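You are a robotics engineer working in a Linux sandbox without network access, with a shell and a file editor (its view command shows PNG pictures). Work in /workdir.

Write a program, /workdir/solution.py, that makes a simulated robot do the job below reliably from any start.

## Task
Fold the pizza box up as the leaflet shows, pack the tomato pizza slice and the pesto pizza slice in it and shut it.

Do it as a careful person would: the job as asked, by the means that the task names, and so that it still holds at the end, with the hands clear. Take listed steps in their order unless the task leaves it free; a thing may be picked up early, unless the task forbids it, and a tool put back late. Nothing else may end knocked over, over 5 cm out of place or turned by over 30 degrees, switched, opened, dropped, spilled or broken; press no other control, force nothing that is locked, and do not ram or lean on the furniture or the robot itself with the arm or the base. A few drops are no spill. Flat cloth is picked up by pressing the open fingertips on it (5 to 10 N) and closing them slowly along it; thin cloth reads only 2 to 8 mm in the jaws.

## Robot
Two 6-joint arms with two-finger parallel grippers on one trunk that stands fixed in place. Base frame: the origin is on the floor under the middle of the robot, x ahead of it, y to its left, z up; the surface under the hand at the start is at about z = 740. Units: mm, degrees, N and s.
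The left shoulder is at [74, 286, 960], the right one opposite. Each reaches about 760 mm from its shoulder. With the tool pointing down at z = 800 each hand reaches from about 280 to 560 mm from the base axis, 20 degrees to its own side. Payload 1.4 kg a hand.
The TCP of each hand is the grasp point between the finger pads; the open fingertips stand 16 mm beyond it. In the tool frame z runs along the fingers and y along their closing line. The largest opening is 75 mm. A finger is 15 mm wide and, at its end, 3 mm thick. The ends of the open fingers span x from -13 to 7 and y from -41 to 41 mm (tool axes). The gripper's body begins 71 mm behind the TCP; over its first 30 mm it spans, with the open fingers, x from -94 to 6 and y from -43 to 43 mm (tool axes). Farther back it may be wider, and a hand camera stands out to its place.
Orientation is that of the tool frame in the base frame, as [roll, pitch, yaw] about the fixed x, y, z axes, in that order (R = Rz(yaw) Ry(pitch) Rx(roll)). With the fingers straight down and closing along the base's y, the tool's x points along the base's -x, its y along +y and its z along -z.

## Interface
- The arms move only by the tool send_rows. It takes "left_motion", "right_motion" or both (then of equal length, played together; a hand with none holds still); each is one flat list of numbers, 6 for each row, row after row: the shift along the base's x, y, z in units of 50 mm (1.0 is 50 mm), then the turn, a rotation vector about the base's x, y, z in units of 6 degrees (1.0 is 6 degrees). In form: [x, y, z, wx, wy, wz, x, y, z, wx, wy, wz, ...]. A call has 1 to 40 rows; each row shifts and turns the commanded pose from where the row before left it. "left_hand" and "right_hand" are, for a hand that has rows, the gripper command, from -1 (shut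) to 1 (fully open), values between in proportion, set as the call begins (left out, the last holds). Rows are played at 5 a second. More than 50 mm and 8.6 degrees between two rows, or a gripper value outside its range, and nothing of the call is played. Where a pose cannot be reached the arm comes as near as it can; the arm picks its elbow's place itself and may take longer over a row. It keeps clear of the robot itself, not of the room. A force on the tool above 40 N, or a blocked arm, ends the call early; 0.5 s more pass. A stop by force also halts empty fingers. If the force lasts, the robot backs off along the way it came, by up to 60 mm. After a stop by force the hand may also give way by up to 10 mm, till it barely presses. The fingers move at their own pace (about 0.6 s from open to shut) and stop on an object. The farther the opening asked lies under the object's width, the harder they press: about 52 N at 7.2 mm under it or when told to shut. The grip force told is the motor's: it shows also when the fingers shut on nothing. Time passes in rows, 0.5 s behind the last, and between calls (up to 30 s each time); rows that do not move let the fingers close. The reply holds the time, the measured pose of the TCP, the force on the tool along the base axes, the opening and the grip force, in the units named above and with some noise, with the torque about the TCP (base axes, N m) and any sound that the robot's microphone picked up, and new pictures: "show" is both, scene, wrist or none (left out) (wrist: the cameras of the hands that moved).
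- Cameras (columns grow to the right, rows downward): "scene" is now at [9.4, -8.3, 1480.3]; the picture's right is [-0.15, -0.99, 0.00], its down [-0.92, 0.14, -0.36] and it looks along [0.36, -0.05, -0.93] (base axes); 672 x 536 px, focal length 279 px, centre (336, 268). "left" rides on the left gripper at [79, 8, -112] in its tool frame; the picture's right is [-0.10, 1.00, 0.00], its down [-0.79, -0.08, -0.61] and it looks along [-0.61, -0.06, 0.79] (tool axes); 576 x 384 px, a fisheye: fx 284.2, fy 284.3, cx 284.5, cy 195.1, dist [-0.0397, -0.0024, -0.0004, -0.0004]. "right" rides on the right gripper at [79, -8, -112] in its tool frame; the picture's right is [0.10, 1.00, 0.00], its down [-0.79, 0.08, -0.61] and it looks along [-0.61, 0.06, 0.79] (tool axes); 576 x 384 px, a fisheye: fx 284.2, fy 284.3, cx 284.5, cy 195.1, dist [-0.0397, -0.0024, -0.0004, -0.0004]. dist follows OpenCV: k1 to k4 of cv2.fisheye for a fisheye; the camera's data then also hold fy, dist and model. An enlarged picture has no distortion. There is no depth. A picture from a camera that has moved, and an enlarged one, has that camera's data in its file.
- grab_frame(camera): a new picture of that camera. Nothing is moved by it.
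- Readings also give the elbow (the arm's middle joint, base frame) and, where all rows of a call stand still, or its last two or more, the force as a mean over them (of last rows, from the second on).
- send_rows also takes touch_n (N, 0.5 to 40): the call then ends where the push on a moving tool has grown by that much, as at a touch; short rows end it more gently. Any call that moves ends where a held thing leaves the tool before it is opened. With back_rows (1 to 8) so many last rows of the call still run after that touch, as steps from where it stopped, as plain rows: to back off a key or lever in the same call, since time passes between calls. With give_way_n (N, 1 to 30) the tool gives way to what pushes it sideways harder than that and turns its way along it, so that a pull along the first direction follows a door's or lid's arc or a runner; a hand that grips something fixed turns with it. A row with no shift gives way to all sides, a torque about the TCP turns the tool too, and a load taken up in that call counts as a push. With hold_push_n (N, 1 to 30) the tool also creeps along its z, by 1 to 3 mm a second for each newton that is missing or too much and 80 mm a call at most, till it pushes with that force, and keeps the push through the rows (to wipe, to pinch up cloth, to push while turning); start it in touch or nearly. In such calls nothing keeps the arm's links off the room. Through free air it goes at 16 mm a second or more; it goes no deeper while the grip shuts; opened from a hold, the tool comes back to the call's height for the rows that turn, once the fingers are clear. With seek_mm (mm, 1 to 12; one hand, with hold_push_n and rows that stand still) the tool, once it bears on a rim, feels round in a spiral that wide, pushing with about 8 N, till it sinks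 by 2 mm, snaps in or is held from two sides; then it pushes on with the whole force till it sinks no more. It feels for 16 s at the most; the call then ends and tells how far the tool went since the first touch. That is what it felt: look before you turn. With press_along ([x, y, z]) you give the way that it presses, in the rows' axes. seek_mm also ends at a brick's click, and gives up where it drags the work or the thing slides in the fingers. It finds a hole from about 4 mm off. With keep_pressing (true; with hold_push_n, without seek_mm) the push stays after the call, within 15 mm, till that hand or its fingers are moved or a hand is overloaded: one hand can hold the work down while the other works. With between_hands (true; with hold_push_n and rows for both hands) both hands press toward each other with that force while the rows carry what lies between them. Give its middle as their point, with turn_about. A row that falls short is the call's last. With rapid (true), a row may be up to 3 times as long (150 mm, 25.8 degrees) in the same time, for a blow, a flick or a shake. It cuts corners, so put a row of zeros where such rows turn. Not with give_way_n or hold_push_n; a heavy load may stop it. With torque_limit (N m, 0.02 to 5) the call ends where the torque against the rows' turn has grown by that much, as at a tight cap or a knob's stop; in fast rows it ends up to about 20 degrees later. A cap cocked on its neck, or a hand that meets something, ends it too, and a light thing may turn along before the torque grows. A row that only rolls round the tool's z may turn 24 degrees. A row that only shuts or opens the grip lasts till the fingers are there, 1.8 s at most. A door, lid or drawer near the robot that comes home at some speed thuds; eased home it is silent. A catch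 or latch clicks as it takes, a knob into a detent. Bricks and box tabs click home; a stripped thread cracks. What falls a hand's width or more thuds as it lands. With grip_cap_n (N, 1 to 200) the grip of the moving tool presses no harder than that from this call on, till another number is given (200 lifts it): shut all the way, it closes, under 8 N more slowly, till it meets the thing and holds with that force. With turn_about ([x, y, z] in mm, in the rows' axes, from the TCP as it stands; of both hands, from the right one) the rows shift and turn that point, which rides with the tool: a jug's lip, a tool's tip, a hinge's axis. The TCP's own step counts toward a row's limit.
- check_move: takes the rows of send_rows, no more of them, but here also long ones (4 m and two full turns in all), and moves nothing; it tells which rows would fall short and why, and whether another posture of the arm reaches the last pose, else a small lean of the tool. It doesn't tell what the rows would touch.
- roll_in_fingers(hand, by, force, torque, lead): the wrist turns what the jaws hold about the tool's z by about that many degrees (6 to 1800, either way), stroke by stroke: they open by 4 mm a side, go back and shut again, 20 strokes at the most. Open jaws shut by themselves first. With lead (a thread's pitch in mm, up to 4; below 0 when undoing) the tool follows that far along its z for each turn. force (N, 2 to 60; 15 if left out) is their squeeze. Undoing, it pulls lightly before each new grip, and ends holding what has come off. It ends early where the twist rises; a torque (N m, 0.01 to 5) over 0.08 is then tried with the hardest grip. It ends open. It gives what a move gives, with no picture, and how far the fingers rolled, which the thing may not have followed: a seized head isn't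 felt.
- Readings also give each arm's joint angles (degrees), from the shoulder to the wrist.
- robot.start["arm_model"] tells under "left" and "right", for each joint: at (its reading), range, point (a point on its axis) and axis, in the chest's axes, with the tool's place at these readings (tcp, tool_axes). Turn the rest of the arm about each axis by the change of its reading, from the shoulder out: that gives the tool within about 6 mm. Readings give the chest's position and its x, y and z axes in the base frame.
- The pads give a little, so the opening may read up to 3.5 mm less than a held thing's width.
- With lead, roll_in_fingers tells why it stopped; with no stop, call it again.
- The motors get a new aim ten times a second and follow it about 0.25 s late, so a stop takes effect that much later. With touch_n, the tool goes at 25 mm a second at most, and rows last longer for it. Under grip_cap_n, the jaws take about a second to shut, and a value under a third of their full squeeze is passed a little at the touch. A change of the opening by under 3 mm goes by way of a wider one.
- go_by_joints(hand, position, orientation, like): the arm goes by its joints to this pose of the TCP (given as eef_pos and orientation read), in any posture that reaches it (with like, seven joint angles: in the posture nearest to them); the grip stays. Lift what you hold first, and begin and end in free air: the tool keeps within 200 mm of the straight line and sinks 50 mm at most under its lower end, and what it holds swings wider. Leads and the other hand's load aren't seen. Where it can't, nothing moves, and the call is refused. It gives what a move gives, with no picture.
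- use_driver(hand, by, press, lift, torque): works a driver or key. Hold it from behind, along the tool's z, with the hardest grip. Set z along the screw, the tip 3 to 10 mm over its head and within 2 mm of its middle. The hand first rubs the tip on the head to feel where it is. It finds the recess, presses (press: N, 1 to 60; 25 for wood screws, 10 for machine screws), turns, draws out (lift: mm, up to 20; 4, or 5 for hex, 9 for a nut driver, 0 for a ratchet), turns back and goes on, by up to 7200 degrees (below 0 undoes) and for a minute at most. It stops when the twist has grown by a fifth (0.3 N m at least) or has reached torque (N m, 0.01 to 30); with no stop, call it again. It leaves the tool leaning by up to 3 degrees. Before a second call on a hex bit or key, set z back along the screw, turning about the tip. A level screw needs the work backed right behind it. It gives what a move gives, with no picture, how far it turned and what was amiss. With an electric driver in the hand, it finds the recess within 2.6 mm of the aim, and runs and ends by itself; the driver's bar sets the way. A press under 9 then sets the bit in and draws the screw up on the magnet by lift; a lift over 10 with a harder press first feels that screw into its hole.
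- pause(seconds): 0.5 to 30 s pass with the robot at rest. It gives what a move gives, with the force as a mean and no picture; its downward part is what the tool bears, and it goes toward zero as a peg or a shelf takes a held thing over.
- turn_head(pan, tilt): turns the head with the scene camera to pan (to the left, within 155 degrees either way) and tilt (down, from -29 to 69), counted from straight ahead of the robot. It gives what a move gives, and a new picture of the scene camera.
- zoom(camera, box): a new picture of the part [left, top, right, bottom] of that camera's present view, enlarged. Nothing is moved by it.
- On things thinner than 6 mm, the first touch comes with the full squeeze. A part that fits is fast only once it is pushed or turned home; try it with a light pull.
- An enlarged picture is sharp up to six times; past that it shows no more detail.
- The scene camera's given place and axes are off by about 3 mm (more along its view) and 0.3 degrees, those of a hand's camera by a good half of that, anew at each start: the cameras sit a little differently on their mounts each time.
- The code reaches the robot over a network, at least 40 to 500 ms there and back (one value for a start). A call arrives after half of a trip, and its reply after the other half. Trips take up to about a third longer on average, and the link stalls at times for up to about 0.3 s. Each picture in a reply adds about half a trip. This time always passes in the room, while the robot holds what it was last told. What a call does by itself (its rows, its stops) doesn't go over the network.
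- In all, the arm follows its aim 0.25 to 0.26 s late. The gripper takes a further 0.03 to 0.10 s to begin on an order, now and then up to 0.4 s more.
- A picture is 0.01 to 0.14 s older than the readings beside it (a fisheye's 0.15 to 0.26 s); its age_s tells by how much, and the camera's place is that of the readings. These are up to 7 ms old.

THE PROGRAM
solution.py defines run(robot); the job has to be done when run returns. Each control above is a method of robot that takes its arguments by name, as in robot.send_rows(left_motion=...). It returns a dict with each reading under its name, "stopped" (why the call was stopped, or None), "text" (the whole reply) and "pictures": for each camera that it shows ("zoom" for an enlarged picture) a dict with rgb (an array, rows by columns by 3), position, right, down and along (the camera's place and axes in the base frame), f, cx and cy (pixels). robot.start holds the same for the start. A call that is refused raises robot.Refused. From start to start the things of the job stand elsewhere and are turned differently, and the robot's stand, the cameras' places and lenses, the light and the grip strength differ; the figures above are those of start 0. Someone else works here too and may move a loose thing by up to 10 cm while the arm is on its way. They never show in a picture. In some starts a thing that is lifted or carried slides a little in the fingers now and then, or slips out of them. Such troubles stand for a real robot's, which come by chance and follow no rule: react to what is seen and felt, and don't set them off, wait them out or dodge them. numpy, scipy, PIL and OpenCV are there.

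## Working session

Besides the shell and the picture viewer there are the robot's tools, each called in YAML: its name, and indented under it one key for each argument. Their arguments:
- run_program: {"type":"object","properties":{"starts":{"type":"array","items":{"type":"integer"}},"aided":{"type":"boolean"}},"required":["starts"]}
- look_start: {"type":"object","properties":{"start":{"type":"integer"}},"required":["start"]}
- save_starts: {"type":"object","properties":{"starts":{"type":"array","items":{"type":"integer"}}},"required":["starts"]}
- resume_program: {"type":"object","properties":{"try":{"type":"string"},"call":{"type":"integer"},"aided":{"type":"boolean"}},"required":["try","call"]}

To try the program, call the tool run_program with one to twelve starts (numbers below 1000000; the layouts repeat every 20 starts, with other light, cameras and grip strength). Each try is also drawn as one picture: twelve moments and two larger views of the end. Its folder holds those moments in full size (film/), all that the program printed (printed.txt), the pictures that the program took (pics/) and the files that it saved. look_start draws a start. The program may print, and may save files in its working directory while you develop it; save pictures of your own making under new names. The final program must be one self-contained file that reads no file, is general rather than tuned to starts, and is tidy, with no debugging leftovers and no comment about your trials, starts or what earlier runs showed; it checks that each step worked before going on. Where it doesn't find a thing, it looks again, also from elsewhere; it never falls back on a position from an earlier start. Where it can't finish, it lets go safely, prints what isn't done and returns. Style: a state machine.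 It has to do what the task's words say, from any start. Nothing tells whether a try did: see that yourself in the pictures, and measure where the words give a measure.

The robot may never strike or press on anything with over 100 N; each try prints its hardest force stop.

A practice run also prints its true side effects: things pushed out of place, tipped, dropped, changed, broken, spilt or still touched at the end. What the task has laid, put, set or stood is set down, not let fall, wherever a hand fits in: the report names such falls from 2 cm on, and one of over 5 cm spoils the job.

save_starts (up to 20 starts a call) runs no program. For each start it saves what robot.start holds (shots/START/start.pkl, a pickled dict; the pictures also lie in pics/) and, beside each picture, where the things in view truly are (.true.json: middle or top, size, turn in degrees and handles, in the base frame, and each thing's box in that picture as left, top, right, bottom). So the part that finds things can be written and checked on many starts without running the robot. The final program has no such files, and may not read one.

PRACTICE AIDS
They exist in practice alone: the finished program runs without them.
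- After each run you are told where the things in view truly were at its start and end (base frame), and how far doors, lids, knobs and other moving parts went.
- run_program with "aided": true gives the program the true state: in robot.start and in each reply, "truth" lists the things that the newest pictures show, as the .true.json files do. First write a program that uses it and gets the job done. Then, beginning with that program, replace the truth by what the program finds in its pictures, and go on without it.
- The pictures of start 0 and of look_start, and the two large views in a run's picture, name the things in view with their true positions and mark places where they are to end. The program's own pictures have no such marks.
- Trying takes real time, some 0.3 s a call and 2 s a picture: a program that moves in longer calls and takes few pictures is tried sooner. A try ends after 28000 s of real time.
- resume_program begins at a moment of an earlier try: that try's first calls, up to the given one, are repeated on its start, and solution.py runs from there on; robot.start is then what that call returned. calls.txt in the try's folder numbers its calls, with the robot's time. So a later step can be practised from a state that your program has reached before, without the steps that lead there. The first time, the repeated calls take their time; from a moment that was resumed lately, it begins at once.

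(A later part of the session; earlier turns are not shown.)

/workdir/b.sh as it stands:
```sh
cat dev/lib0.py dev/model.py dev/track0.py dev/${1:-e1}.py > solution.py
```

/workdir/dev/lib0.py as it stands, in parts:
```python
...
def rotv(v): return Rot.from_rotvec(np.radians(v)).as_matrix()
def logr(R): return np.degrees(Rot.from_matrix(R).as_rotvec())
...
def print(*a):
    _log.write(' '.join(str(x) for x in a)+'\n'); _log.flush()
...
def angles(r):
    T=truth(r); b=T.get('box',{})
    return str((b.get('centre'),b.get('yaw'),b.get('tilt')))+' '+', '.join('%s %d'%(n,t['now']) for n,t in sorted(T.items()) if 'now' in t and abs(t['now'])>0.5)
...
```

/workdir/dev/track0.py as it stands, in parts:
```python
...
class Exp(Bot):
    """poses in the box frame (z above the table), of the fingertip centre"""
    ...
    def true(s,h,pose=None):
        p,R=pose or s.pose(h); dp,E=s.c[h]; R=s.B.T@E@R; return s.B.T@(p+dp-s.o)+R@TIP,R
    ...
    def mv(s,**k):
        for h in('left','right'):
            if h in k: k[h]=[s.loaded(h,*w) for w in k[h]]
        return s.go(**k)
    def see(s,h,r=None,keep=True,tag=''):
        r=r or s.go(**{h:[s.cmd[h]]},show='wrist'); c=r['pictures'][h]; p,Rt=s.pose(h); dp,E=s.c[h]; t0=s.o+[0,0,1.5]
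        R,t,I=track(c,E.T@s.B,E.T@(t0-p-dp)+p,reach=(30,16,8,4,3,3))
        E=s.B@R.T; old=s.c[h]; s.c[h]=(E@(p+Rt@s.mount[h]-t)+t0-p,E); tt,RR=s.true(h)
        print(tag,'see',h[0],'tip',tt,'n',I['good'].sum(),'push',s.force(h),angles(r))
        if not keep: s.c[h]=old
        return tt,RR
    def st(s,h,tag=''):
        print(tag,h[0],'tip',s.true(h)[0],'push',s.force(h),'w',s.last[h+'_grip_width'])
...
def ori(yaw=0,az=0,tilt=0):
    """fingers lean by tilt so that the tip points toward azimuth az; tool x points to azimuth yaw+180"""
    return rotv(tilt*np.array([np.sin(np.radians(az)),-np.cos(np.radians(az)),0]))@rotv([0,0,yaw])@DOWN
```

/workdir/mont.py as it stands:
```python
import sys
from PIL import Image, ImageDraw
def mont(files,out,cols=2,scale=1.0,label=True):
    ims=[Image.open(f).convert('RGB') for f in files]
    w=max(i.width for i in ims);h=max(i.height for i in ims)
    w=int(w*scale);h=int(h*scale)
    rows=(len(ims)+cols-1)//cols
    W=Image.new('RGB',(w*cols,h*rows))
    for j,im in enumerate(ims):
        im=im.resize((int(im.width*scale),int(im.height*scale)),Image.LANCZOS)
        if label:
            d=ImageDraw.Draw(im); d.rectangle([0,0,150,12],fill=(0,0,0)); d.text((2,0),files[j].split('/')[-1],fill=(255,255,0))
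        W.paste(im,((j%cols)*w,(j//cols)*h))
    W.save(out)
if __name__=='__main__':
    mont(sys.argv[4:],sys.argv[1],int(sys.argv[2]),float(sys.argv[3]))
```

View /tmp/a.png

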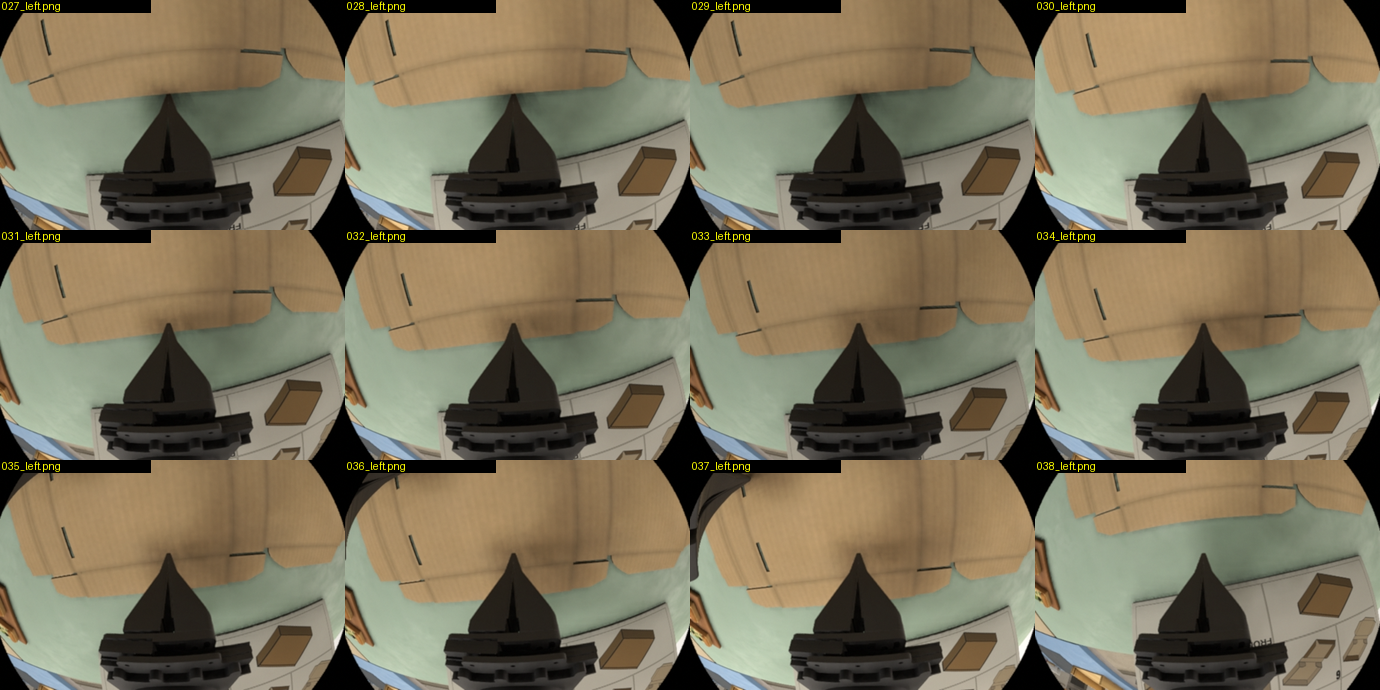

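```bash
cd /workdir; cat > dev/e1.py <<'EOF'
def run(robot):
    b=Exp(robot,(356,120,.8))
    Rr=ori(55,55,30); y=-40
    b.mv(right=[([-30,-320,200],Rr),([-50,y,60],Rr)],right_hand=-1); b.see('right')
    b.mv(right=[([-50,y,7],Rr)]); b.see('right')
    b.mv(right=[([-50,y,6.5],Rr,[0,0,-20])],step=5)
    Rl=ori()
    b.mv(left=[([80,y,100],Rl),([132,y,30],Rl)],left_hand=-1); b.see('left')
    b.mv(left=[([132,y,0],Rl,[0,0,-2])],step=8); b.see('left')
    b.mv(left=[([125,y,0],Rl,[-3,0,-1.5]),([125,y,0],Rl,[-8,0,-1.5])],right=[([-50,y,6.5],Rr,[4,0,-20])],step=10); b.see('left',keep=False)
    arc=lambda a:[125-37*(1-np.cos(np.radians(a))),y,37*np.sin(np.radians(a))]
    r=b.mv(left=[(arc(10),Rl,[-7,0,2]),(arc(20),Rl,[-5,0,2]),(arc(30),Rl,[-3,0,1.5])],step=20,show='both'); b.see('left',r,keep=False)
    for x in (110,100,90,80,70,60):
        r=b.mv(left=[([x,y,20],Rl,[-1,0,0])],right=[([-50,y,6.5],Rr,[0,0,-20])],step=10,show='both'); b.see('left',r,keep=False,tag=x)
    r=b.mv(left=[([135,y,20],Rl),([135,y,50],Rl)],step=10,show='both'); print(angles(r))
    robot.pause(seconds=10); print(angles(robot.grab_frame(camera='scene')))
EOF
sh b.sh
```

```text
(no output)
```

run_program:
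  starts: [6]
  aided: true

```text
start 6: the program ran to its end; ended at 51 s after 22 calls; force stops 0; side effects: pizza is still touched; picture: runs/010_start6/film.png
truly, at the start (base frame, mm): pizza box middle [356.0, 120.0, 741.0], turned 1.0 degrees; tomato pizza slice middle [458.0, -245.0, 763.0], turned -113.0 degrees; pizza box inside top [356.0, 122.0, 743.0], turned 1.0 degrees; pesto pizza slice middle [547.0, -290.0, 763.0], turned -120.0 degrees; pizza box lid flap middle [352.0, 421.0, 741.0], turned to 0.0 degrees (shut 90.0, open 0.0); pizza box lid middle [353.0, 326.0, 741.0], turned to 0.0 degrees (shut 90.0, open 0.0); pizza box right lid wing middle [444.0, 330.0, 741.0], turned to 0.0 degrees (shut 90.0, open 0.0); pizza box left lid wing middle [262.0, 327.0, 741.0], turned to 0.0 degrees (shut 90.0, open 0.0); slim beaker middle [400.0, -790.0, 796.0], turned -90.0 degrees; pizza box back wall middle [354.0, 226.0, 741.0], turned to -0.0 degrees (shut 90.0, open 0.0); pizza box right back ear middle [454.0, 226.0, 741.0], turned to 0.0 degrees (shut 90.0, open 0.0); beaker ring middle [256.0, -839.0, 748.0], turned -82.0 degrees; pizza box left back ear middle [255.0, 223.0, 741.0], turned to 0.0 degrees (shut 90.0, open 0.0); spacer tube middle [430.0, -900.0, 790.0], turned -90.0 degrees; leaflet middle [656.0, 231.0, 873.0], turned -80.0 degrees; serving board middle [502.0, -267.0, 746.0], turned -116.0 degrees
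truly, at the end (base frame, mm): pizza box middle [356.0, 120.0, 741.0], turned 1.0 degrees; tomato pizza slice middle [458.0, -245.0, 763.0], turned -113.0 degrees; pizza box inside top [356.0, 122.0, 743.0], turned 1.0 degrees; pesto pizza slice middle [547.0, -290.0, 763.0], turned -120.0 degrees; pizza box left side middle [256.0, 119.0, 741.0], turned to 0.1 degrees (shut 90.0, open 0.0); pizza box left front ear middle [257.0, 13.0, 742.0], turned to 0.0 degrees (shut 90.0, open 0.0); pizza box front wall middle [357.0, 15.0, 742.0], turned to 0.0 degrees (shut 90.0, open 0.0); pizza box right side middle [456.0, 122.0, 742.0], turned to 0.9 degrees (shut 90.0, open 0.0); pizza box wall top middle [358.0, -7.0, 742.0], turned to -0.0 degrees (shut 90.0, open 0.0); pizza box right front ear middle [457.0, 16.0, 742.0], turned to 0.0 degrees (shut 90.0, open 0.0); pizza box inner wall middle [358.0, -29.0, 742.0], turned to -0.0 degrees (shut 90.0, open 0.0); pizza box left back ear middle [254.0, 223.0, 742.0], turned to 0.0 degrees (shut 90.0, open 0.0); pizza box right back ear middle [454.0, 226.0, 742.0], turned to 0.0 degrees (shut 90.0, open 0.0); pizza box back wall middle [354.0, 225.0, 741.0], turned to 0.0 degrees (shut 90.0, open 0.0); leaflet middle [656.0, 231.0, 873.0], turned -80.0 degrees; pizza box right lid wing middle [444.0, 329.0, 742.0], turned to -0.0 degrees (shut 90.0, open 0.0)
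truly, parts that move: pizza box lid flap turns from 90 (shut) to 0 (open) degrees: 0 at the start, 0 to 0 on the way, -0 at the end; pizza box lid turns from 90 (shut) to 0 (open) degrees: 0 at the start, 0 to 0 on the way, -0 at the end; pizza box right lid wing turns from 90 (shut) to 0 (open) degrees: 0 at the start, 0 to 0 on the way, -0 at the end; pizza box left lid wing turns from 90 (shut) to 0 (open) degrees: 0 at the start, 0 to 0 on the way, 0 at the end; pizza box back wall turns from 90 (shut) to 0 (open) degrees: -0 at the start, -0 to -0 on the way, 0 at the end; pizza box right back ear turns from 90 (shut) to 0 (open) degrees: 0 at the start, 0 to 0 on the way, 0 at the end; pizza box left back ear turns from 90 (shut) to 0 (open) degrees: 0 at the start, 0 to 0 on the way, 0 at the end; pizza box left front ear turns from 90 (shut) to 0 (open) degrees: 0 at the start, 0 to 0 on the way, 0 at the end
```

```bash
cd /workdir; R=$(ls -d runs/* | tail -1); cat $R/log.txt; P=$R/pics; python3 mont.py /tmp/a.png 4 0.6 $(ls $P/*left.png | tail -n 8)
```

```text
 see r tip [-51.6 -50.6  56.1] n 224 push [ 0.8  1.1 -2.1] ([356.0, 120.0, 741.0], 1.0, 0) 
 see r tip [-48.4 -40.1  11.1] n 216 push [ 0.7  0.8 -2.1] ([356.0, 120.0, 741.0], 1.0, 0) 
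  NOTE the right forearm leant on something, up to 5 N
 see l tip [128.5 -43.   30.9] n 130 push [-0.1  0.3  0.8] ([356.0, 120.0, 741.0], 1.0, 0) 
 see l tip [129.7 -40.    0.6] n 110 push [-0.   0.  -0.6] ([356.0, 120.0, 741.0], 1.0, 0) 
 see l tip [124.5 -40.    0.3] n 107 push [-7.5  0.3 -1.2] ([356.0, 120.0, 741.0], 1.0, 0) 
 see l tip [111.2 -34.5  14.5] n 139 push [-0.9 -0.1  1.6] ([356.0, 120.0, 741.0], 1.0, 0) right side 0
110 see l tip [102.2 -36.6  15.5] n 136 push [0.2 0.  0.9] ([356.0, 120.0, 741.0], 1.0, 0) right side 0
100 see l tip [ 93.  -36.4  16. ] n 143 push [ 0.3 -0.1  0.2] ([356.0, 120.0, 741.0], 1.0, 0) right side 0
90 see l tip [ 82.7 -36.1  15.8] n 141 push [0.2 0.  0.6] ([356.0, 120.0, 741.0], 1.0, 0) right side 0
80 see l tip [ 73.  -35.6  16.3] n 139 push [ 0.2 -0.1  0.8] ([356.0, 120.0, 741.0], 1.0, 0) right side 0
70 see l tip [ 69.3 -37.2  18.9] n 127 push [-0.5  0.1 -0.5] ([356.0, 120.0, 741.0], 1.0, 0) right side 0
60 see l tip [ 72.3 -39.2  23.4] n 137 push [-1.7  0.1 -2.2] ([356.0, 120.0, 741.0], 1.0, 0) right side 0
([356.0, 120.0, 741.0], 1.0, 0) right side 0
([356.0, 120.0, 741.0], 1.0, 0) right side 0
```

View /tmp/a.png

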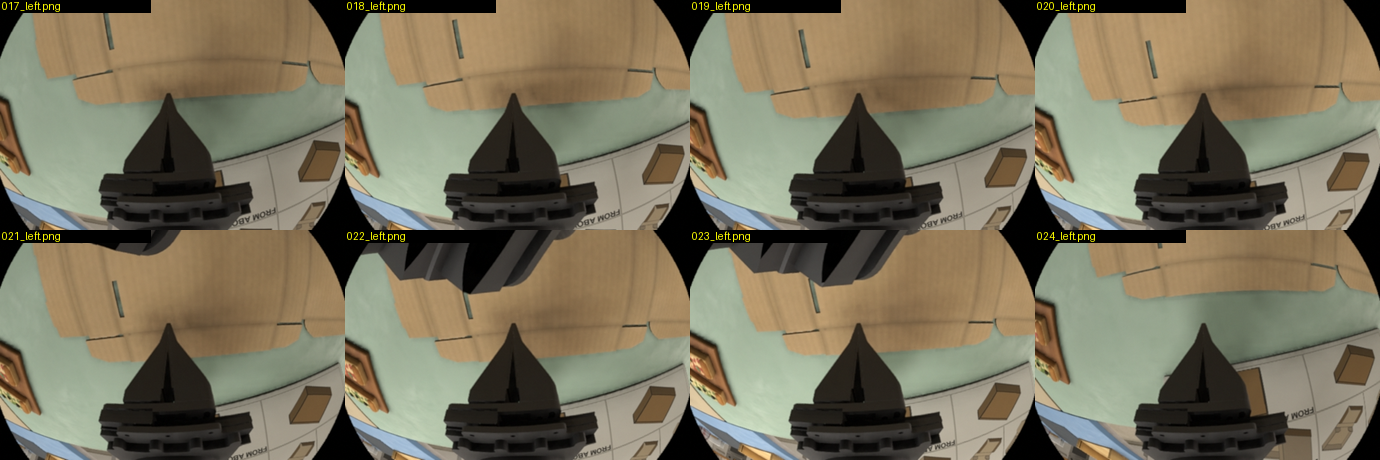

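```bash
cd /workdir; cat > dev/e1.py <<'EOF'
def run(robot):
    b=Exp(robot,(356,120,.8))
    Rr=ori(55,55,30); y=-40
    b.mv(right=[([-30,-320,200],Rr),([-65,y,60],Rr)],right_hand=-1); b.see('right')
    b.mv(right=[([-65,y,7],Rr)]); b.see('right')
    b.mv(right=[([-65,y,6.5],Rr,[0,0,-20])],step=5)
    Rl=ori()
    b.mv(left=[([80,y,100],Rl),([132,y,30],Rl)],left_hand=-1); b.see('left')
    b.mv(left=[([132,y,0],Rl,[0,0,-2])],step=8); b.see('left')
    b.mv(left=[([125,y,0],Rl,[-3,0,-1.5]),([125,y,0],Rl,[-10,0,-1.5])],right=[([-65,y,6.5],Rr,[5,0,-20])],step=10); b.see('left')
    for f in (1,2,2.5,3,3.5,4,4.5,5,5.5,6,7,8):
        t=b.true('left')[0]
        r=b.mv(left=[([t[0],y,t[2]],Rl,[-10,0,f])],step=20,show='scene'); b.st('left',f); print(logr(b.true('left')[1]@Rl.T),angles(r))
        if b.true('left')[0][0]<112: break
    b.see('left')
EOF
sh b.sh
```

```text
(no output)
```

run_program:
  starts: [6]
  aided: true

```text
start 6: the program ran to its end; ended at 37 s after 22 calls; force stops 1, the hardest at 40 N; side effects: none; picture: runs/011_start6/film.png
truly, at the start (base frame, mm): pizza box middle [356.0, 120.0, 741.0], turned 1.0 degrees; tomato pizza slice middle [458.0, -245.0, 763.0], turned -113.0 degrees; pizza box inside top [356.0, 122.0, 743.0], turned 1.0 degrees; pesto pizza slice middle [547.0, -290.0, 763.0], turned -120.0 degrees; pizza box lid flap middle [352.0, 421.0, 741.0], turned to 0.0 degrees (shut 90.0, open 0.0); pizza box lid middle [353.0, 326.0, 741.0], turned to 0.0 degrees (shut 90.0, open 0.0); pizza box right lid wing middle [444.0, 330.0, 741.0], turned to 0.0 degrees (shut 90.0, open 0.0); pizza box left lid wing middle [262.0, 327.0, 741.0], turned to 0.0 degrees (shut 90.0, open 0.0); slim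 beaker middle [400.0, -790.0, 796.0], turned -90.0 degrees; pizza box back wall middle [354.0, 226.0, 741.0], turned to -0.0 degrees (shut 90.0, open 0.0); pizza box right back ear middle [454.0, 226.0, 741.0], turned to 0.0 degrees (shut 90.0, open 0.0); beaker ring middle [256.0, -839.0, 748.0], turned -82.0 degrees; pizza box left back ear middle [255.0, 223.0, 741.0], turned to 0.0 degrees (shut 90.0, open 0.0); spacer tube middle [430.0, -900.0, 790.0], turned -90.0 degrees; leaflet middle [656.0, 231.0, 873.0], turned -80.0 degrees; serving board middle [502.0, -267.0, 746.0], turned -116.0 degrees
truly, at the end (base frame, mm): pizza box middle [356.0, 120.0, 741.0], turned 1.0 degrees; tomato pizza slice middle [458.0, -245.0, 763.0], turned -113.0 degrees; pizza box inside top [356.0, 122.0, 743.0], turned 1.0 degrees; pesto pizza slice middle [547.0, -290.0, 763.0], turned -120.0 degrees; pizza box right side middle [456.0, 122.0, 742.0], turned to 0.4 degrees (shut 90.0, open 0.0); pizza box left side middle [255.0, 119.0, 742.0], turned to 1.2 degrees (shut 90.0, open 0.0); pizza box left front ear middle [257.0, 13.0, 742.0], turned to 0.2 degrees (shut 90.0, open 0.0); pizza box right front ear middle [457.0, 16.0, 742.0], turned to -0.0 degrees (shut 90.0, open 0.0); pizza box front wall middle [357.0, 15.0, 742.0], turned to 0.5 degrees (shut 90.0, open 0.0); pizza box wall top middle [358.0, -7.0, 742.0], turned to -0.0 degrees (shut 90.0, open 0.0); pizza box inner wall middle [358.0, -28.0, 742.0], turned to -0.0 degrees (shut 90.0, open 0.0); pizza box right back ear middle [454.0, 226.0, 742.0], turned to -0.0 degrees (shut 90.0, open 0.0); pizza box left back ear middle [254.0, 223.0, 742.0], turned to 0.0 degrees (shut 90.0, open 0.0); pizza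 box back wall middle [354.0, 225.0, 742.0], turned to 0.4 degrees (shut 90.0, open 0.0); leaflet middle [656.0, 231.0, 873.0], turned -80.0 degrees; pizza box right lid wing middle [443.0, 329.0, 742.0], turned to 0.1 degrees (shut 90.0, open 0.0)
truly, parts that move: pizza box lid flap turns from 90 (shut) to 0 (open) degrees: 0 at the start, 0 to 0 on the way, -0 at the end; pizza box lid turns from 90 (shut) to 0 (open) degrees: 0 at the start, 0 to 0 on the way, -0 at the end; pizza box right lid wing turns from 90 (shut) to 0 (open) degrees: 0 at the start, 0 to 0.1 on the way, 0.1 at the end; pizza box left lid wing turns from 90 (shut) to 0 (open) degrees: 0 at the start, 0 to 0 on the way, 0 at the end; pizza box back wall turns from 90 (shut) to 0 (open) degrees: -0 at the start, -0 to 0.8 on the way, 0.4 at the end; pizza box right back ear turns from 90 (shut) to 0 (open) degrees: 0 at the start, 0 to 0 on the way, -0 at the end; pizza box left back ear turns from 90 (shut) to 0 (open) degrees: 0 at the start, 0 to 0 on the way, 0 at the end; pizza box left front ear turns from 90 (shut) to 0 (open) degrees: 0 at the start, 0 to 0.2 on the way, 0.2 at the end
```

```bash
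cd /workdir; R=$(ls -d runs/* | tail -1); cat $R/log.txt
```

```text
 see r tip [-66.6 -51.   55.2] n 226 push [ 0.5  0.6 -1.3] ([356.0, 120.0, 741.0], 1.0, 0) 
 see r tip [-63.4 -39.   10.8] n 219 push [ 0.9  0.9 -2.3] ([356.0, 120.0, 741.0], 1.0, 0) 
 see l tip [130.2 -42.8  32.5] n 127 push [-0.2  0.2  0.4] ([356.0, 120.0, 741.0], 1.0, 0) 
 see l tip [129.5 -40.7   0.7] n 106 push [ 0.   0.1 -1.1] ([356.0, 120.0, 741.0], 1.0, 0) 
 see l tip [124.8 -39.3   0.5] n 109 push [-9.5  0.4 -1. ] ([356.0, 120.0, 741.0], 1.0, 0) 
1 l tip [124.2 -39.6   1.7] push [-10.    0.1   0.9] w 0.0
[-0.3  0.2  0.3] ([356.0, 120.0, 741.0], 1.0, 0) right side 1
2 l tip [124.3 -39.9   2.3] push [-10.    0.2   2.1] w 0.0
[-0.4  0.1  0.3] ([356.0, 120.0, 741.0], 1.0, 0) right side 1
2.5 l tip [124.4 -40.    2.9] push [-10.    0.2   2.5] w 0.0
[-0.4  0.1  0.3] ([356.0, 120.0, 742.0], 1.0, 0) right side 2
3 l tip [124.5 -40.2   6. ] push [-10.1   0.1   2.4] w 0.0
[-0.2 -0.1  0.3] ([356.0, 120.0, 742.0], 1.0, 0) right side 4
3.5 l tip [123.9 -40.    8.1] push [-10.    0.1   3.5] w 0.0
[-0.2 -0.   0.2] ([356.0, 120.0, 743.0], 1.0, 1) left side 1, right side 4
4 l tip [123.9 -40.   12.8] push [-10.1   0.1   3.3] w 0.0
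[-0.3 -0.2  0.2] ([356.0, 120.0, 745.0], 1.0, 2) back wall 0, left side 2, right side 5
  NOTE stops so far: 1, the hardest at 40 N
  NOTE stopped in row 1 (right hand): the force on the tool passed its limit at 40 N (the readings are from after the stop); the commanded pose is now the measured one
4.5 l tip [121.4 -41.1  15.8] push [-9.9  0.3  4.8] w 0.0
[-0.2  0.1  0. ] ([356.0, 120.0, 741.0], 1.0, 0) left side 1
  NOTE stops so far: 1, the hardest at 40 N
5 l tip [117.1 -39.1  18.3] push [-9.4 -0.1  4.4] w 0.0
[0.1 0.9 0. ] ([356.0, 120.0, 741.0], 1.0, 0) left side 1
  NOTE stops so far: 1, the hardest at 40 N
5.5 l tip [111.5 -37.6  23.6] push [-9.3 -0.4  3.8] w 0.0
[0.3 1.2 0. ] ([356.0, 120.0, 741.0], 1.0, 0) left side 1
  NOTE stops so far: 1, the hardest at 40 N
 see l tip [107.2 -38.2  21.5] n 140 push [-9.2 -0.4  4. ] ([356.0, 120.0, 741.0], 1.0, 0) left side 1
```

```bash
cd /workdir; cat > dev/e1.py <<'EOF'
def run(robot):
    b=Exp(robot,(356,120,.8)); h='left'; y=0
    grip=lambda w:2*w/75-1
    R0=ori(90); s=np.sign(R0[0,1])   # tool +y*s points outward (+x)
    roll=lambda a:rotv([0,-a,0])@R0
    def pose(xi,w,a,F,frac=1):
        R=roll(a); return (np.array([xi,y,3.])+R@[0,s*w/2,0],R,F,np.array([0,-s*w/2*frac,16]))
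    w=60
    b.mv(left=[([80,y,100],ori(45)),([92,y,40],roll(-3))],left_hand=grip(w)); b.see(h)
    b.mv(left=[([93,y,8],roll(-3))]); b.see(h)
    b.mv(left=[pose(63,w,-3,[0,0,-15],.7)],step=5); b.see(h)
    r=b.mv(left=[pose(63,w,-3,[0,0,-15],.8)],left_hand=-1,grip_cap_n=8,still=8,show='wrist'); b.see(h,r); b.st(h); print(b.last['left_grasp_force'])
    for a in (0,3,6,10,14,18,22,26,30,35,40):
        w=b.last['left_grip_width']; t,R=b.true(h); xi=(t-R@[0,s*w/2,0])[0]
        r=b.mv(left=[pose(xi,w,a,[0,0,-15])],step=10,show='both'); b.st(h,a); print('   xi %.1f'%xi,logr(b.true(h)[1]@R0.T),b.last['left_grasp_force'],angles(r))
    w=b.last['left_grip_width']
    b.mv(left=[pose(xi,w,40,[0,0,-3])],left_hand=1,still=3)
    r=b.mv(left=[([xi+30,y,70],roll(30))],step=10,show='both'); print(angles(r))
    robot.pause(seconds=10); print(angles(robot.grab_frame(camera='scene')))
EOF
sh b.sh
```

```text
(no output)
```

run_program:
  starts: [6]
  aided: true

```text
start 6: the program ran to its end; ended at 46 s after 23 calls; force stops 0; side effects: none; picture: runs/012_start6/film.png
truly, at the start (base frame, mm): pizza box middle [356.0, 120.0, 741.0], turned 1.0 degrees; tomato pizza slice middle [458.0, -245.0, 763.0], turned -113.0 degrees; pizza box inside top [356.0, 122.0, 743.0], turned 1.0 degrees; pesto pizza slice middle [547.0, -290.0, 763.0], turned -120.0 degrees; pizza box lid flap middle [352.0, 421.0, 741.0], turned to 0.0 degrees (shut 90.0, open 0.0); pizza box lid middle [353.0, 326.0, 741.0], turned to 0.0 degrees (shut 90.0, open 0.0); pizza box right lid wing middle [444.0, 330.0, 741.0], turned to 0.0 degrees (shut 90.0, open 0.0); pizza box left lid wing middle [262.0, 327.0, 741.0], turned to 0.0 degrees (shut 90.0, open 0.0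); slim beaker middle [400.0, -790.0, 796.0], turned -90.0 degrees; pizza box back wall middle [354.0, 226.0, 741.0], turned to -0.0 degrees (shut 90.0, open 0.0); pizza box right back ear middle [454.0, 226.0, 741.0], turned to 0.0 degrees (shut 90.0, open 0.0); beaker ring middle [256.0, -839.0, 748.0], turned -82.0 degrees; pizza box left back ear middle [255.0, 223.0, 741.0], turned to 0.0 degrees (shut 90.0, open 0.0); spacer tube middle [430.0, -900.0, 790.0], turned -90.0 degrees; leaflet middle [656.0, 231.0, 873.0], turned -80.0 degrees; serving board middle [502.0, -267.0, 746.0], turned -116.0 degrees
truly, at the end (base frame, mm): pizza box middle [386.0, 109.0, 741.0], turned 1.0 degrees; tomato pizza slice middle [458.0, -245.0, 763.0], turned -113.0 degrees; pizza box inside top [386.0, 110.0, 743.0], turned 1.0 degrees; pesto pizza slice middle [547.0, -290.0, 763.0], turned -120.0 degrees; pizza box right side middle [486.0, 111.0, 742.0], turned to 0.3 degrees (shut 90.0, open 0.0); pizza box right front ear middle [488.0, 5.0, 742.0], turned to 0.0 degrees (shut 90.0, open 0.0); pizza box right back ear middle [483.0, 216.0, 742.0], turned to 0.3 degrees (shut 90.0, open 0.0); leaflet middle [656.0, 231.0, 873.0], turned -80.0 degrees; pizza box front wall middle [388.0, 4.0, 742.0], turned to 0.3 degrees (shut 90.0, open 0.0); pizza box wall top middle [389.0, -18.0, 742.0], turned to -0.0 degrees (shut 90.0, open 0.0); pizza box inner wall middle [389.0, -40.0, 742.0], turned to -0.0 degrees (shut 90.0, open 0.0); pizza box back wall middle [383.0, 214.0, 742.0], turned to 0.0 degrees (shut 90.0, open 0.0); pizza box right lid wing middle [472.0, 319.0, 742.0], turned to 0.1 degrees (shut 90.0, open 0.0); pizza box left side middle [286.0, 106.0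, 742.0], turned to 0.0 degrees (shut 90.0, open 0.0); pizza box left front ear middle [289.0, 0.0, 742.0], turned to 0.0 degrees (shut 90.0, open 0.0); slim beaker middle [400.0, -790.0, 796.0], turned -90.0 degrees
truly, parts that move: pizza box lid flap turns from 90 (shut) to 0 (open) degrees: 0 at the start, 0 to 0 on the way, 0 at the end; pizza box lid turns from 90 (shut) to 0 (open) degrees: 0 at the start, -0.1 to 0 on the way, -0 at the end; pizza box right lid wing turns from 90 (shut) to 0 (open) degrees: 0 at the start, 0 to 0.1 on the way, 0.1 at the end; pizza box left lid wing turns from 90 (shut) to 0 (open) degrees: 0 at the start, 0 to 0 on the way, 0 at the end; pizza box back wall turns from 90 (shut) to 0 (open) degrees: -0 at the start, -0 to 0.1 on the way, 0 at the end; pizza box right back ear turns from 90 (shut) to 0 (open) degrees: 0 at the start, 0 to 0.3 on the way, 0.3 at the end; pizza box left back ear turns from 90 (shut) to 0 (open) degrees: 0 at the start, 0 to 0.1 on the way, 0.1 at the end; pizza box right side turns from 90 (shut) to 0 (open) degrees: 0 at the start, 0 to 8.1 on the way, 0.3 at the end
```

```bash
cd /workdir; R=$(ls -d runs/* | tail -1); cat $R/log.txt; P=$R/pics; python3 mont.py /tmp/a.png 4 0.6 $(ls $P/*left.png | tail -n 14 | sed -n '1p;2p;4p;6p;8p;10p;12p;14p')
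```

```text
 see l tip [93.4  3.  41.5] n 166 push [ 0.1 -0.3 -0.8] ([356.0, 120.0, 741.0], 1.0, 0) 
 see l tip [93.3  0.6 10.7] n 168 push [ 0.2 -0.4 -0.9] ([356.0, 120.0, 741.0], 1.0, 0) 
 see l tip [90.5  4.3  1. ] n 155 push [  1.   -0.7 -14.7] ([356.0, 120.0, 741.0], 1.0, 0) 
 see l tip [91.8  4.2  0.8] n 151 push [  1.2  -0.6 -15. ] ([358.0, 120.0, 741.0], 1.0, 0) 
 l tip [91.8  4.2  0.8] push [  1.2  -0.6 -15. ] w 52.5
8.6
0 l tip [91.5  3.5  2.4] push [  1.6  -0.7 -16.1] w 52.5
   xi 65.6 [ 0.5  0.3 -0.4] 7.4 ([358.0, 120.0, 741.0], 1.0, 0) right side 3
3 l tip [91.   3.5  3.3] push [  1.5  -0.4 -15.8] w 52.0
   xi 65.3 [ 0.2 -2.8 -0.5] 6.9 ([357.0, 120.0, 741.0], 1.0, 0) right side 8
6 l tip [85.4  4.4  3.5] push [  1.7  -0.5 -15.4] w 37.9
   xi 65.0 [ 0.7 -5.  -0.2] 0.2 ([359.0, 120.0, 741.0], 1.0, 0) 
10 l tip [76.8  5.8  2.9] push [  1.6  -0.6 -15.9] w 13.6
   xi 66.5 [ 0.6 -8.2 -0.2] 0.1 ([362.0, 121.0, 741.0], 1.0, 0) 
14 l tip [69.6  5.3  1.2] push [  1.3  -0.8 -16.4] w 0.0
   xi 70.1 [  0.9 -12.1  -0.4] 28.8 ([364.0, 121.0, 741.0], 1.0, 0) 
18 l tip [68.8  5.4  0.8] push [  0.   -0.6 -15.1] w 0.0
   xi 69.6 [  0.8 -17.5   0.1] 28.6 ([364.0, 121.0, 741.0], 1.0, 0) 
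22 l tip [68.3  5.3  0.3] push [ -0.1  -0.7 -14.7] w 0.0
   xi 68.8 [  1.3 -21.5  -0.2] 28.4 ([364.0, 121.0, 741.0], 1.0, 0) 
26 l tip [66.5  5.7 -0.7] push [ -0.1  -0.5 -14.3] w 0.0
   xi 68.3 [  1.2 -25.1   0. ] 28.6 ([364.0, 121.0, 741.0], 1.0, 0) 
  NOTE stops so far: 1
  NOTE stopped in row 1 (left hand): the arm was blocked (hand on something outside); the commanded pose is now the measured one
30 l tip [79.3  1.3  8.2] push [ -3.1   0.7 -11.7] w 0.0
   xi 66.5 [ -0.  -32.2   0.9] 28.6 ([364.0, 121.0, 741.0], 1.0, 0) 
  NOTE stops so far: 1
35 l tip [81.5  1.9  3.3] push [ -0.6   0.3 -13.8] w 0.0
   xi 79.3 [ -0.2 -34.8  -0.4] 28.4 ([372.0, 117.0, 741.0], 1.0, 0) 
  NOTE stops so far: 1
40 l tip [85.5 -0.   3. ] push [-3.8  2.5 -9.5] w 0.0
   xi 81.5 [ -1.  -39.6  -1.2] 28.4 ([377.0, 117.0, 741.0], 1.0, 0) 
  NOTE stops so far: 1
  NOTE stops so far: 1
([386.0, 109.0, 741.0], 1.0, 0) 
([386.0, 109.0, 741.0], 1.0, 0) 
```

View /tmp/a.png

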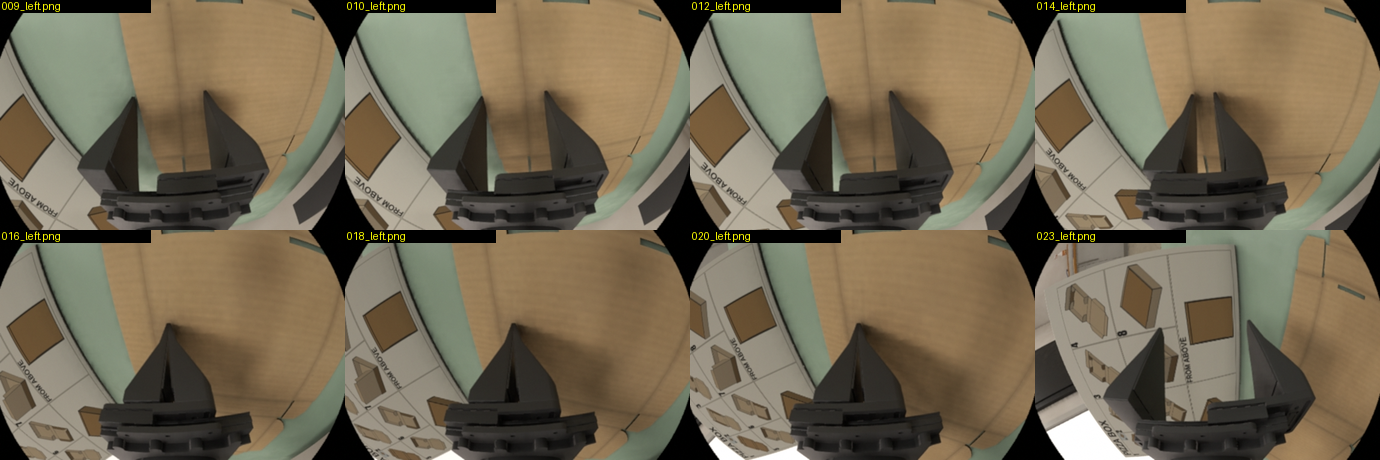

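```bash
cd /workdir; cat > dev/e1.py <<'EOF'
def run(robot):
    b=Exp(robot,(356,120,.8)); h='left'; y=0
    grip=lambda w:2*w/75-1
    R0=ori(90); s=np.sign(R0[0,1])   # tool +y*s points outward (+x)
    roll=lambda a:rotv([0,-a,0])@R0
    def pose(xi,w,a,F,frac=1):
        R=roll(a); return (np.array([xi,y,3.])+R@[0,s*w/2,0],R,F,np.array([0,-s*w/2*frac,16]))
    w=75
    b.mv(left=[([80,y,100],ori(45)),([86,y,40],roll(-2.5))],left_hand=grip(w)); b.see(h)
    b.mv(left=[([86,y,4],roll(-2.5))]); b.see(h)
    b.mv(left=[pose(48.5,w,-2.5,[0,0,-22],.8)],step=8); b.see(h)
    r=b.mv(left=[pose(48.5,w,-2.5,[0,0,-22],.85)],left_hand=-1,grip_cap_n=15,still=5,show='wrist'); b.see(h,r); b.st(h); print(b.last['left_grasp_force'])
    for a in (2,6,10,14,18,22):
        w=b.last['left_grip_width']; t,R=b.true(h); xi=(t-R@[0,s*w/2,0])[0]
        if w<40: break
        r=b.mv(left=[pose(xi,w,a,[0,0,-20],1.15)],step=20,show='both'); b.st(h,a); print('   xi %.1f'%xi,logr(b.true(h)[1]@R0.T),b.last['left_grasp_force'],angles(r))
    w=b.last['left_grip_width']
    b.mv(left=[pose(xi,w,a,[0,0,-3])],left_hand=1,still=3)
    r=b.mv(left=[([xi+40,y,70],roll(10))],step=10,show='both'); print(angles(r))
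    robot.pause(seconds=10); print(angles(robot.grab_frame(camera='scene')))
EOF
sh b.sh
```

```text
(no output)
```

run_program:
  starts: [6]
  aided: true

```text
start 6: the program ran to its end; ended at 36 s after 16 calls; force stops 0; side effects: none; picture: runs/013_start6/film.png
truly, at the start (base frame, mm): pizza box middle [356.0, 120.0, 741.0], turned 1.0 degrees; tomato pizza slice middle [458.0, -245.0, 763.0], turned -113.0 degrees; pizza box inside top [356.0, 122.0, 743.0], turned 1.0 degrees; pesto pizza slice middle [547.0, -290.0, 763.0], turned -120.0 degrees; pizza box lid flap middle [352.0, 421.0, 741.0], turned to 0.0 degrees (shut 90.0, open 0.0); pizza box lid middle [353.0, 326.0, 741.0], turned to 0.0 degrees (shut 90.0, open 0.0); pizza box right lid wing middle [444.0, 330.0, 741.0], turned to 0.0 degrees (shut 90.0, open 0.0); pizza box left lid wing middle [262.0, 327.0, 741.0], turned to 0.0 degrees (shut 90.0, open 0.0); slim beaker middle [400.0, -790.0, 796.0], turned -90.0 degrees; pizza box back wall middle [354.0, 226.0, 741.0], turned to -0.0 degrees (shut 90.0, open 0.0); pizza box right back ear middle [454.0, 226.0, 741.0], turned to 0.0 degrees (shut 90.0, open 0.0); beaker ring middle [256.0, -839.0, 748.0], turned -82.0 degrees; pizza box left back ear middle [255.0, 223.0, 741.0], turned to 0.0 degrees (shut 90.0, open 0.0); spacer tube middle [430.0, -900.0, 790.0], turned -90.0 degrees; leaflet middle [656.0, 231.0, 873.0], turned -80.0 degrees; serving board middle [502.0, -267.0, 746.0], turned -116.0 degrees
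truly, at the end (base frame, mm): pizza box middle [357.0, 122.0, 741.0], turned 0.0 degrees; tomato pizza slice middle [458.0, -245.0, 763.0], turned -113.0 degrees; pizza box inside top [357.0, 124.0, 743.0], turned 0.0 degrees; pesto pizza slice middle [547.0, -290.0, 763.0], turned -120.0 degrees; pizza box right side middle [457.0, 123.0, 742.0], turned to 2.9 degrees (shut 90.0, open 0.0); pizza box right front ear middle [457.0, 17.0, 742.0], turned to 0.0 degrees (shut 90.0, open 0.0); pizza box right back ear middle [456.0, 227.0, 743.0], turned to 0.5 degrees (shut 90.0, open 0.0); pizza box front wall middle [357.0, 17.0, 742.0], turned to 0.0 degrees (shut 90.0, open 0.0); pizza box back wall middle [356.0, 227.0, 742.0], turned to 0.0 degrees (shut 90.0, open 0.0); pizza box wall top middle [358.0, -5.0, 742.0], turned to -0.0 degrees (shut 90.0, open 0.0); pizza box inner wall middle [358.0, -27.0, 742.0], turned to -0.0 degrees (shut 90.0, open 0.0); pizza box left side middle [256.0, 121.0, 742.0], turned to 0.3 degrees (shut 90.0, open 0.0); leaflet middle [656.0, 231.0, 873.0], turned -80.0 degrees; pizza box right lid wing middle [446.0, 330.0, 742.0], turned to 0.1 degrees (shut 90.0, open 0.0); pizza box left front ear middle [258.0, 15.0, 742.0], turned to 0.0 degrees (shut 90.0, open 0.0); pizza box left back ear middle [256.0, 226.0, 742.0], turned to 0.1 degrees (shut 90.0, open 0.0)
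truly, parts that move: pizza box lid flap turns from 90 (shut) to 0 (open) degrees: 0 at the start, 0 to 0 on the way, 0 at the end; pizza box lid turns from 90 (shut) to 0 (open) degrees: 0 at the start, -0.2 to 0 on the way, -0 at the end; pizza box right lid wing turns from 90 (shut) to 0 (open) degrees: 0 at the start, 0 to 0.1 on the way, 0.1 at the end; pizza box left lid wing turns from 90 (shut) to 0 (open) degrees: 0 at the start, 0 to 0 on the way, 0 at the end; pizza box back wall turns from 90 (shut) to 0 (open) degrees: -0 at the start, -0 to 0.2 on the way, 0 at the end; pizza box right back ear turns from 90 (shut) to 0 (open) degrees: 0 at the start, 0 to 0.5 on the way, 0.5 at the end; pizza box left back ear turns from 90 (shut) to 0 (open) degrees: 0 at the start, 0 to 0.1 on the way, 0.1 at the end; pizza box right side turns from 90 (shut) to 0 (open) degrees: 0 at the start, 0 to 14.5 on the way, 2.9 at the end
```

```bash
cd /workdir; R=$(ls -d runs/* | tail -1); cat $R/log.txt
```

```text
 see l tip [86.8  2.8 41.5] n 173 push [ 0.2 -0.3 -1.1] ([356.0, 120.0, 741.0], 1.0, 0) 
 see l tip [86.9 -0.1  6.5] n 175 push [-0.  -0.2 -0.6] ([356.0, 120.0, 741.0], 1.0, 0) 
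 see l tip [85.3  2.1  1.3] n 167 push [  2.1  -0.3 -21.4] ([356.0, 120.0, 741.0], 1.0, 0) 
 see l tip [83.6  2.3  1.5] n 157 push [  2.5  -0.5 -22.9] ([359.0, 120.0, 741.0], 1.0, 0) 
 l tip [83.6  2.3  1.5] push [  2.5  -0.5 -22.9] w 68.1
12.1
2 l tip [82.7  0.4  3.7] push [  3.3  -0.4 -21.9] w 68.0
   xi 49.6 [-0.1 -1.4 -1.2] 11.4 ([359.0, 120.0, 741.0], 1.0, 0) right side 6
6 l tip [81.7  0.1  6.1] push [  3.3  -0.4 -21.5] w 67.1
   xi 48.7 [ 0.1 -5.6 -1.2] 15.6 ([359.0, 120.0, 741.0], 1.0, 0) right side 14
10 l tip [76.3  3.1  6.8] push [  3.3  -0.4 -21.4] w 51.3
   xi 48.3 [ 0.2 -8.9 -0.6] 0.1 ([361.0, 121.0, 741.0], 1.0, 0) right side 2
14 l tip [63.1  4.4  4. ] push [  2.9  -0.4 -21.2] w 16.0
   xi 51.0 [  0.6 -11.3  -0.8] 0.0 ([366.0, 122.0, 741.0], 1.0, 0) right side 2
([357.0, 122.0, 741.0], 0.0, 0) right side 2
([357.0, 122.0, 741.0], 0.0, 0) right side 2
```

```bash
cd /workdir; python3 - <<'EOF'
s=open('dev/e1.py').read()
s=s.replace("[0,0,-22],.8)","[-2,0,-25],.8)").replace("[0,0,-22],.85)],left_hand=-1,grip_cap_n=15","[-4,0,-25],.85)],left_hand=-1,grip_cap_n=20").replace("[0,0,-20],1.15)","[-5,0,-23],1.15)").replace("(2,6,10,14,18,22)","(4,8,11,14,18,22,26)")
open('dev/e1.py','w').write(s)
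EOF
sh b.sh
```

```text
(no output)
```

run_program:
  starts: [6]
  aided: true

```text
start 6: the program ran to its end; ended at 40 s after 17 calls; force stops 0; side effects: none; picture: runs/014_start6/film.png
truly, at the start (base frame, mm): pizza box middle [356.0, 120.0, 741.0], turned 1.0 degrees; tomato pizza slice middle [458.0, -245.0, 763.0], turned -113.0 degrees; pizza box inside top [356.0, 122.0, 743.0], turned 1.0 degrees; pesto pizza slice middle [547.0, -290.0, 763.0], turned -120.0 degrees; pizza box lid flap middle [352.0, 421.0, 741.0], turned to 0.0 degrees (shut 90.0, open 0.0); pizza box lid middle [353.0, 326.0, 741.0], turned to 0.0 degrees (shut 90.0, open 0.0); pizza box right lid wing middle [444.0, 330.0, 741.0], turned to 0.0 degrees (shut 90.0, open 0.0); pizza box left lid wing middle [262.0, 327.0, 741.0], turned to 0.0 degrees (shut 90.0, open 0.0); slim beaker middle [400.0, -790.0, 796.0], turned -90.0 degrees; pizza box back wall middle [354.0, 226.0, 741.0], turned to -0.0 degrees (shut 90.0, open 0.0); pizza box right back ear middle [454.0, 226.0, 741.0], turned to 0.0 degrees (shut 90.0, open 0.0); beaker ring middle [256.0, -839.0, 748.0], turned -82.0 degrees; pizza box left back ear middle [255.0, 223.0, 741.0], turned to 0.0 degrees (shut 90.0, open 0.0); spacer tube middle [430.0, -900.0, 790.0], turned -90.0 degrees; leaflet middle [656.0, 231.0, 873.0], turned -80.0 degrees; serving board middle [502.0, -267.0, 746.0], turned -116.0 degrees
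truly, at the end (base frame, mm): pizza box middle [360.0, 117.0, 741.0], turned 1.0 degrees; tomato pizza slice middle [458.0, -245.0, 763.0], turned -113.0 degrees; pizza box inside top [360.0, 118.0, 743.0], turned 1.0 degrees; pesto pizza slice middle [547.0, -290.0, 763.0], turned -120.0 degrees; leaflet middle [656.0, 231.0, 873.0], turned -80.0 degrees; pizza box right side middle [460.0, 118.0, 745.0], turned to 10.8 degrees (shut 90.0, open 0.0); pizza box right front ear middle [461.0, 12.0, 745.0], turned to 0.0 degrees (shut 90.0, open 0.0); pizza box right back ear middle [458.0, 223.0, 745.0], turned to 0.1 degrees (shut 90.0, open 0.0); pizza box front wall middle [362.0, 11.0, 742.0], turned to 0.0 degrees (shut 90.0, open 0.0); pizza box wall top middle [362.0, -11.0, 742.0], turned to -0.0 degrees (shut 90.0, open 0.0); pizza box inner wall middle [363.0, -32.0, 742.0], turned to -0.0 degrees (shut 90.0, open 0.0); slim beaker middle [400.0, -790.0, 796.0], turned -90.0 degrees; pizza box back wall middle [358.0, 222.0, 742.0], turned to 0.0 degrees (shut 90.0, open 0.0); pizza box right lid wing middle [447.0, 326.0, 742.0], turned to 0.0 degrees (shut 90.0, open 0.0); beaker ring middle [256.0, -839.0, 748.0], turned -82.0 degrees; pizza box left side middle [260.0, 115.0, 742.0], turned to 0.0 degrees (shut 90.0, open 0.0)
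truly, parts that move: pizza box lid flap turns from 90 (shut) to 0 (open) degrees: 0 at the start, 0 to 0 on the way, 0 at the end; pizza box lid turns from 90 (shut) to 0 (open) degrees: 0 at the start, -0.1 to 0 on the way, -0 at the end; pizza box right lid wing turns from 90 (shut) to 0 (open) degrees: 0 at the start, 0 to 0 on the way, 0 at the end; pizza box left lid wing turns from 90 (shut) to 0 (open) degrees: 0 at the start, 0 to 0 on the way, 0 at the end; pizza box back wall turns from 90 (shut) to 0 (open) degrees: -0 at the start, -0 to 0.1 on the way, 0 at the end; pizza box right back ear turns from 90 (shut) to 0 (open) degrees: 0 at the start, 0 to 0.1 on the way, 0.1 at the end; pizza box left back ear turns from 90 (shut) to 0 (open) degrees: 0 at the start, 0 to 0.1 on the way, 0.1 at the end; pizza box right side turns from 90 (shut) to 0 (open) degrees: 0 at the start, 0 to 29.6 on the way, 10.8 at the end
```

```bash
cd /workdir; R=$(ls -d runs/* | tail -1); cat $R/log.txt
```

```text
 see l tip [86.2  3.2 40.7] n 172 push [ 0.1 -0.1 -0.4] ([356.0, 120.0, 741.0], 1.0, 0) 
 see l tip [86.6  0.7  6.3] n 170 push [ 0.1 -0.4 -1. ] ([356.0, 120.0, 741.0], 1.0, 0) 
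 see l tip [84.7  3.5  1.3] n 165 push [  0.4  -0.1 -23.8] ([356.0, 120.0, 741.0], 1.0, 0) 
 see l tip [84.2  3.7  1.3] n 155 push [ -1.1  -0.6 -25.7] ([359.0, 120.0, 741.0], 1.0, 0) 
 l tip [84.2  3.7  1.3] push [ -1.1  -0.6 -25.7] w 66.7
16.0
4 l tip [82.2  2.7  4.7] push [ -1.7  -0.4 -24.1] w 66.2
   xi 50.9 [ 0.2 -3.9 -0.8] 15.6 ([359.0, 120.0, 741.0], 1.0, 0) right side 11
8 l tip [81.3  3.1  6.5] push [ -1.7  -0.5 -24.2] w 65.4
   xi 49.2 [ 0.4 -7.9 -0.9] 16.3 ([359.0, 120.0, 741.0], 1.0, 0) right side 19
11 l tip [80.  3.  8.] push [ -1.8  -0.5 -24. ] w 64.8
   xi 48.9 [  0.5 -10.9  -0.9] 16.3 ([359.0, 120.0, 741.0], 1.0, 0) right side 24
14 l tip [81.9  2.7  9.1] push [ -2.6  -0.2 -22.2] w 58.7
   xi 48.2 [  0.8 -14.8  -0.5] 12.2 ([358.0, 120.0, 741.0], 1.0, 0) right side 29
  NOTE stops so far: 1
  NOTE stopped in row 1 (left hand): the arm was blocked (hand on something outside); the commanded pose is now the measured one
18 l tip [92.1 -3.9 16.1] push [ -3.4   0.5 -21.9] w 36.7
   xi 53.6 [ -1.  -20.5   0.3] 0.0 ([360.0, 120.0, 741.0], 1.0, 0) right side 10
  NOTE stops so far: 1
  NOTE stops so far: 1
([360.0, 117.0, 741.0], 1.0, 0) right side 10
([360.0, 117.0, 741.0], 1.0, 0) right side 10
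```

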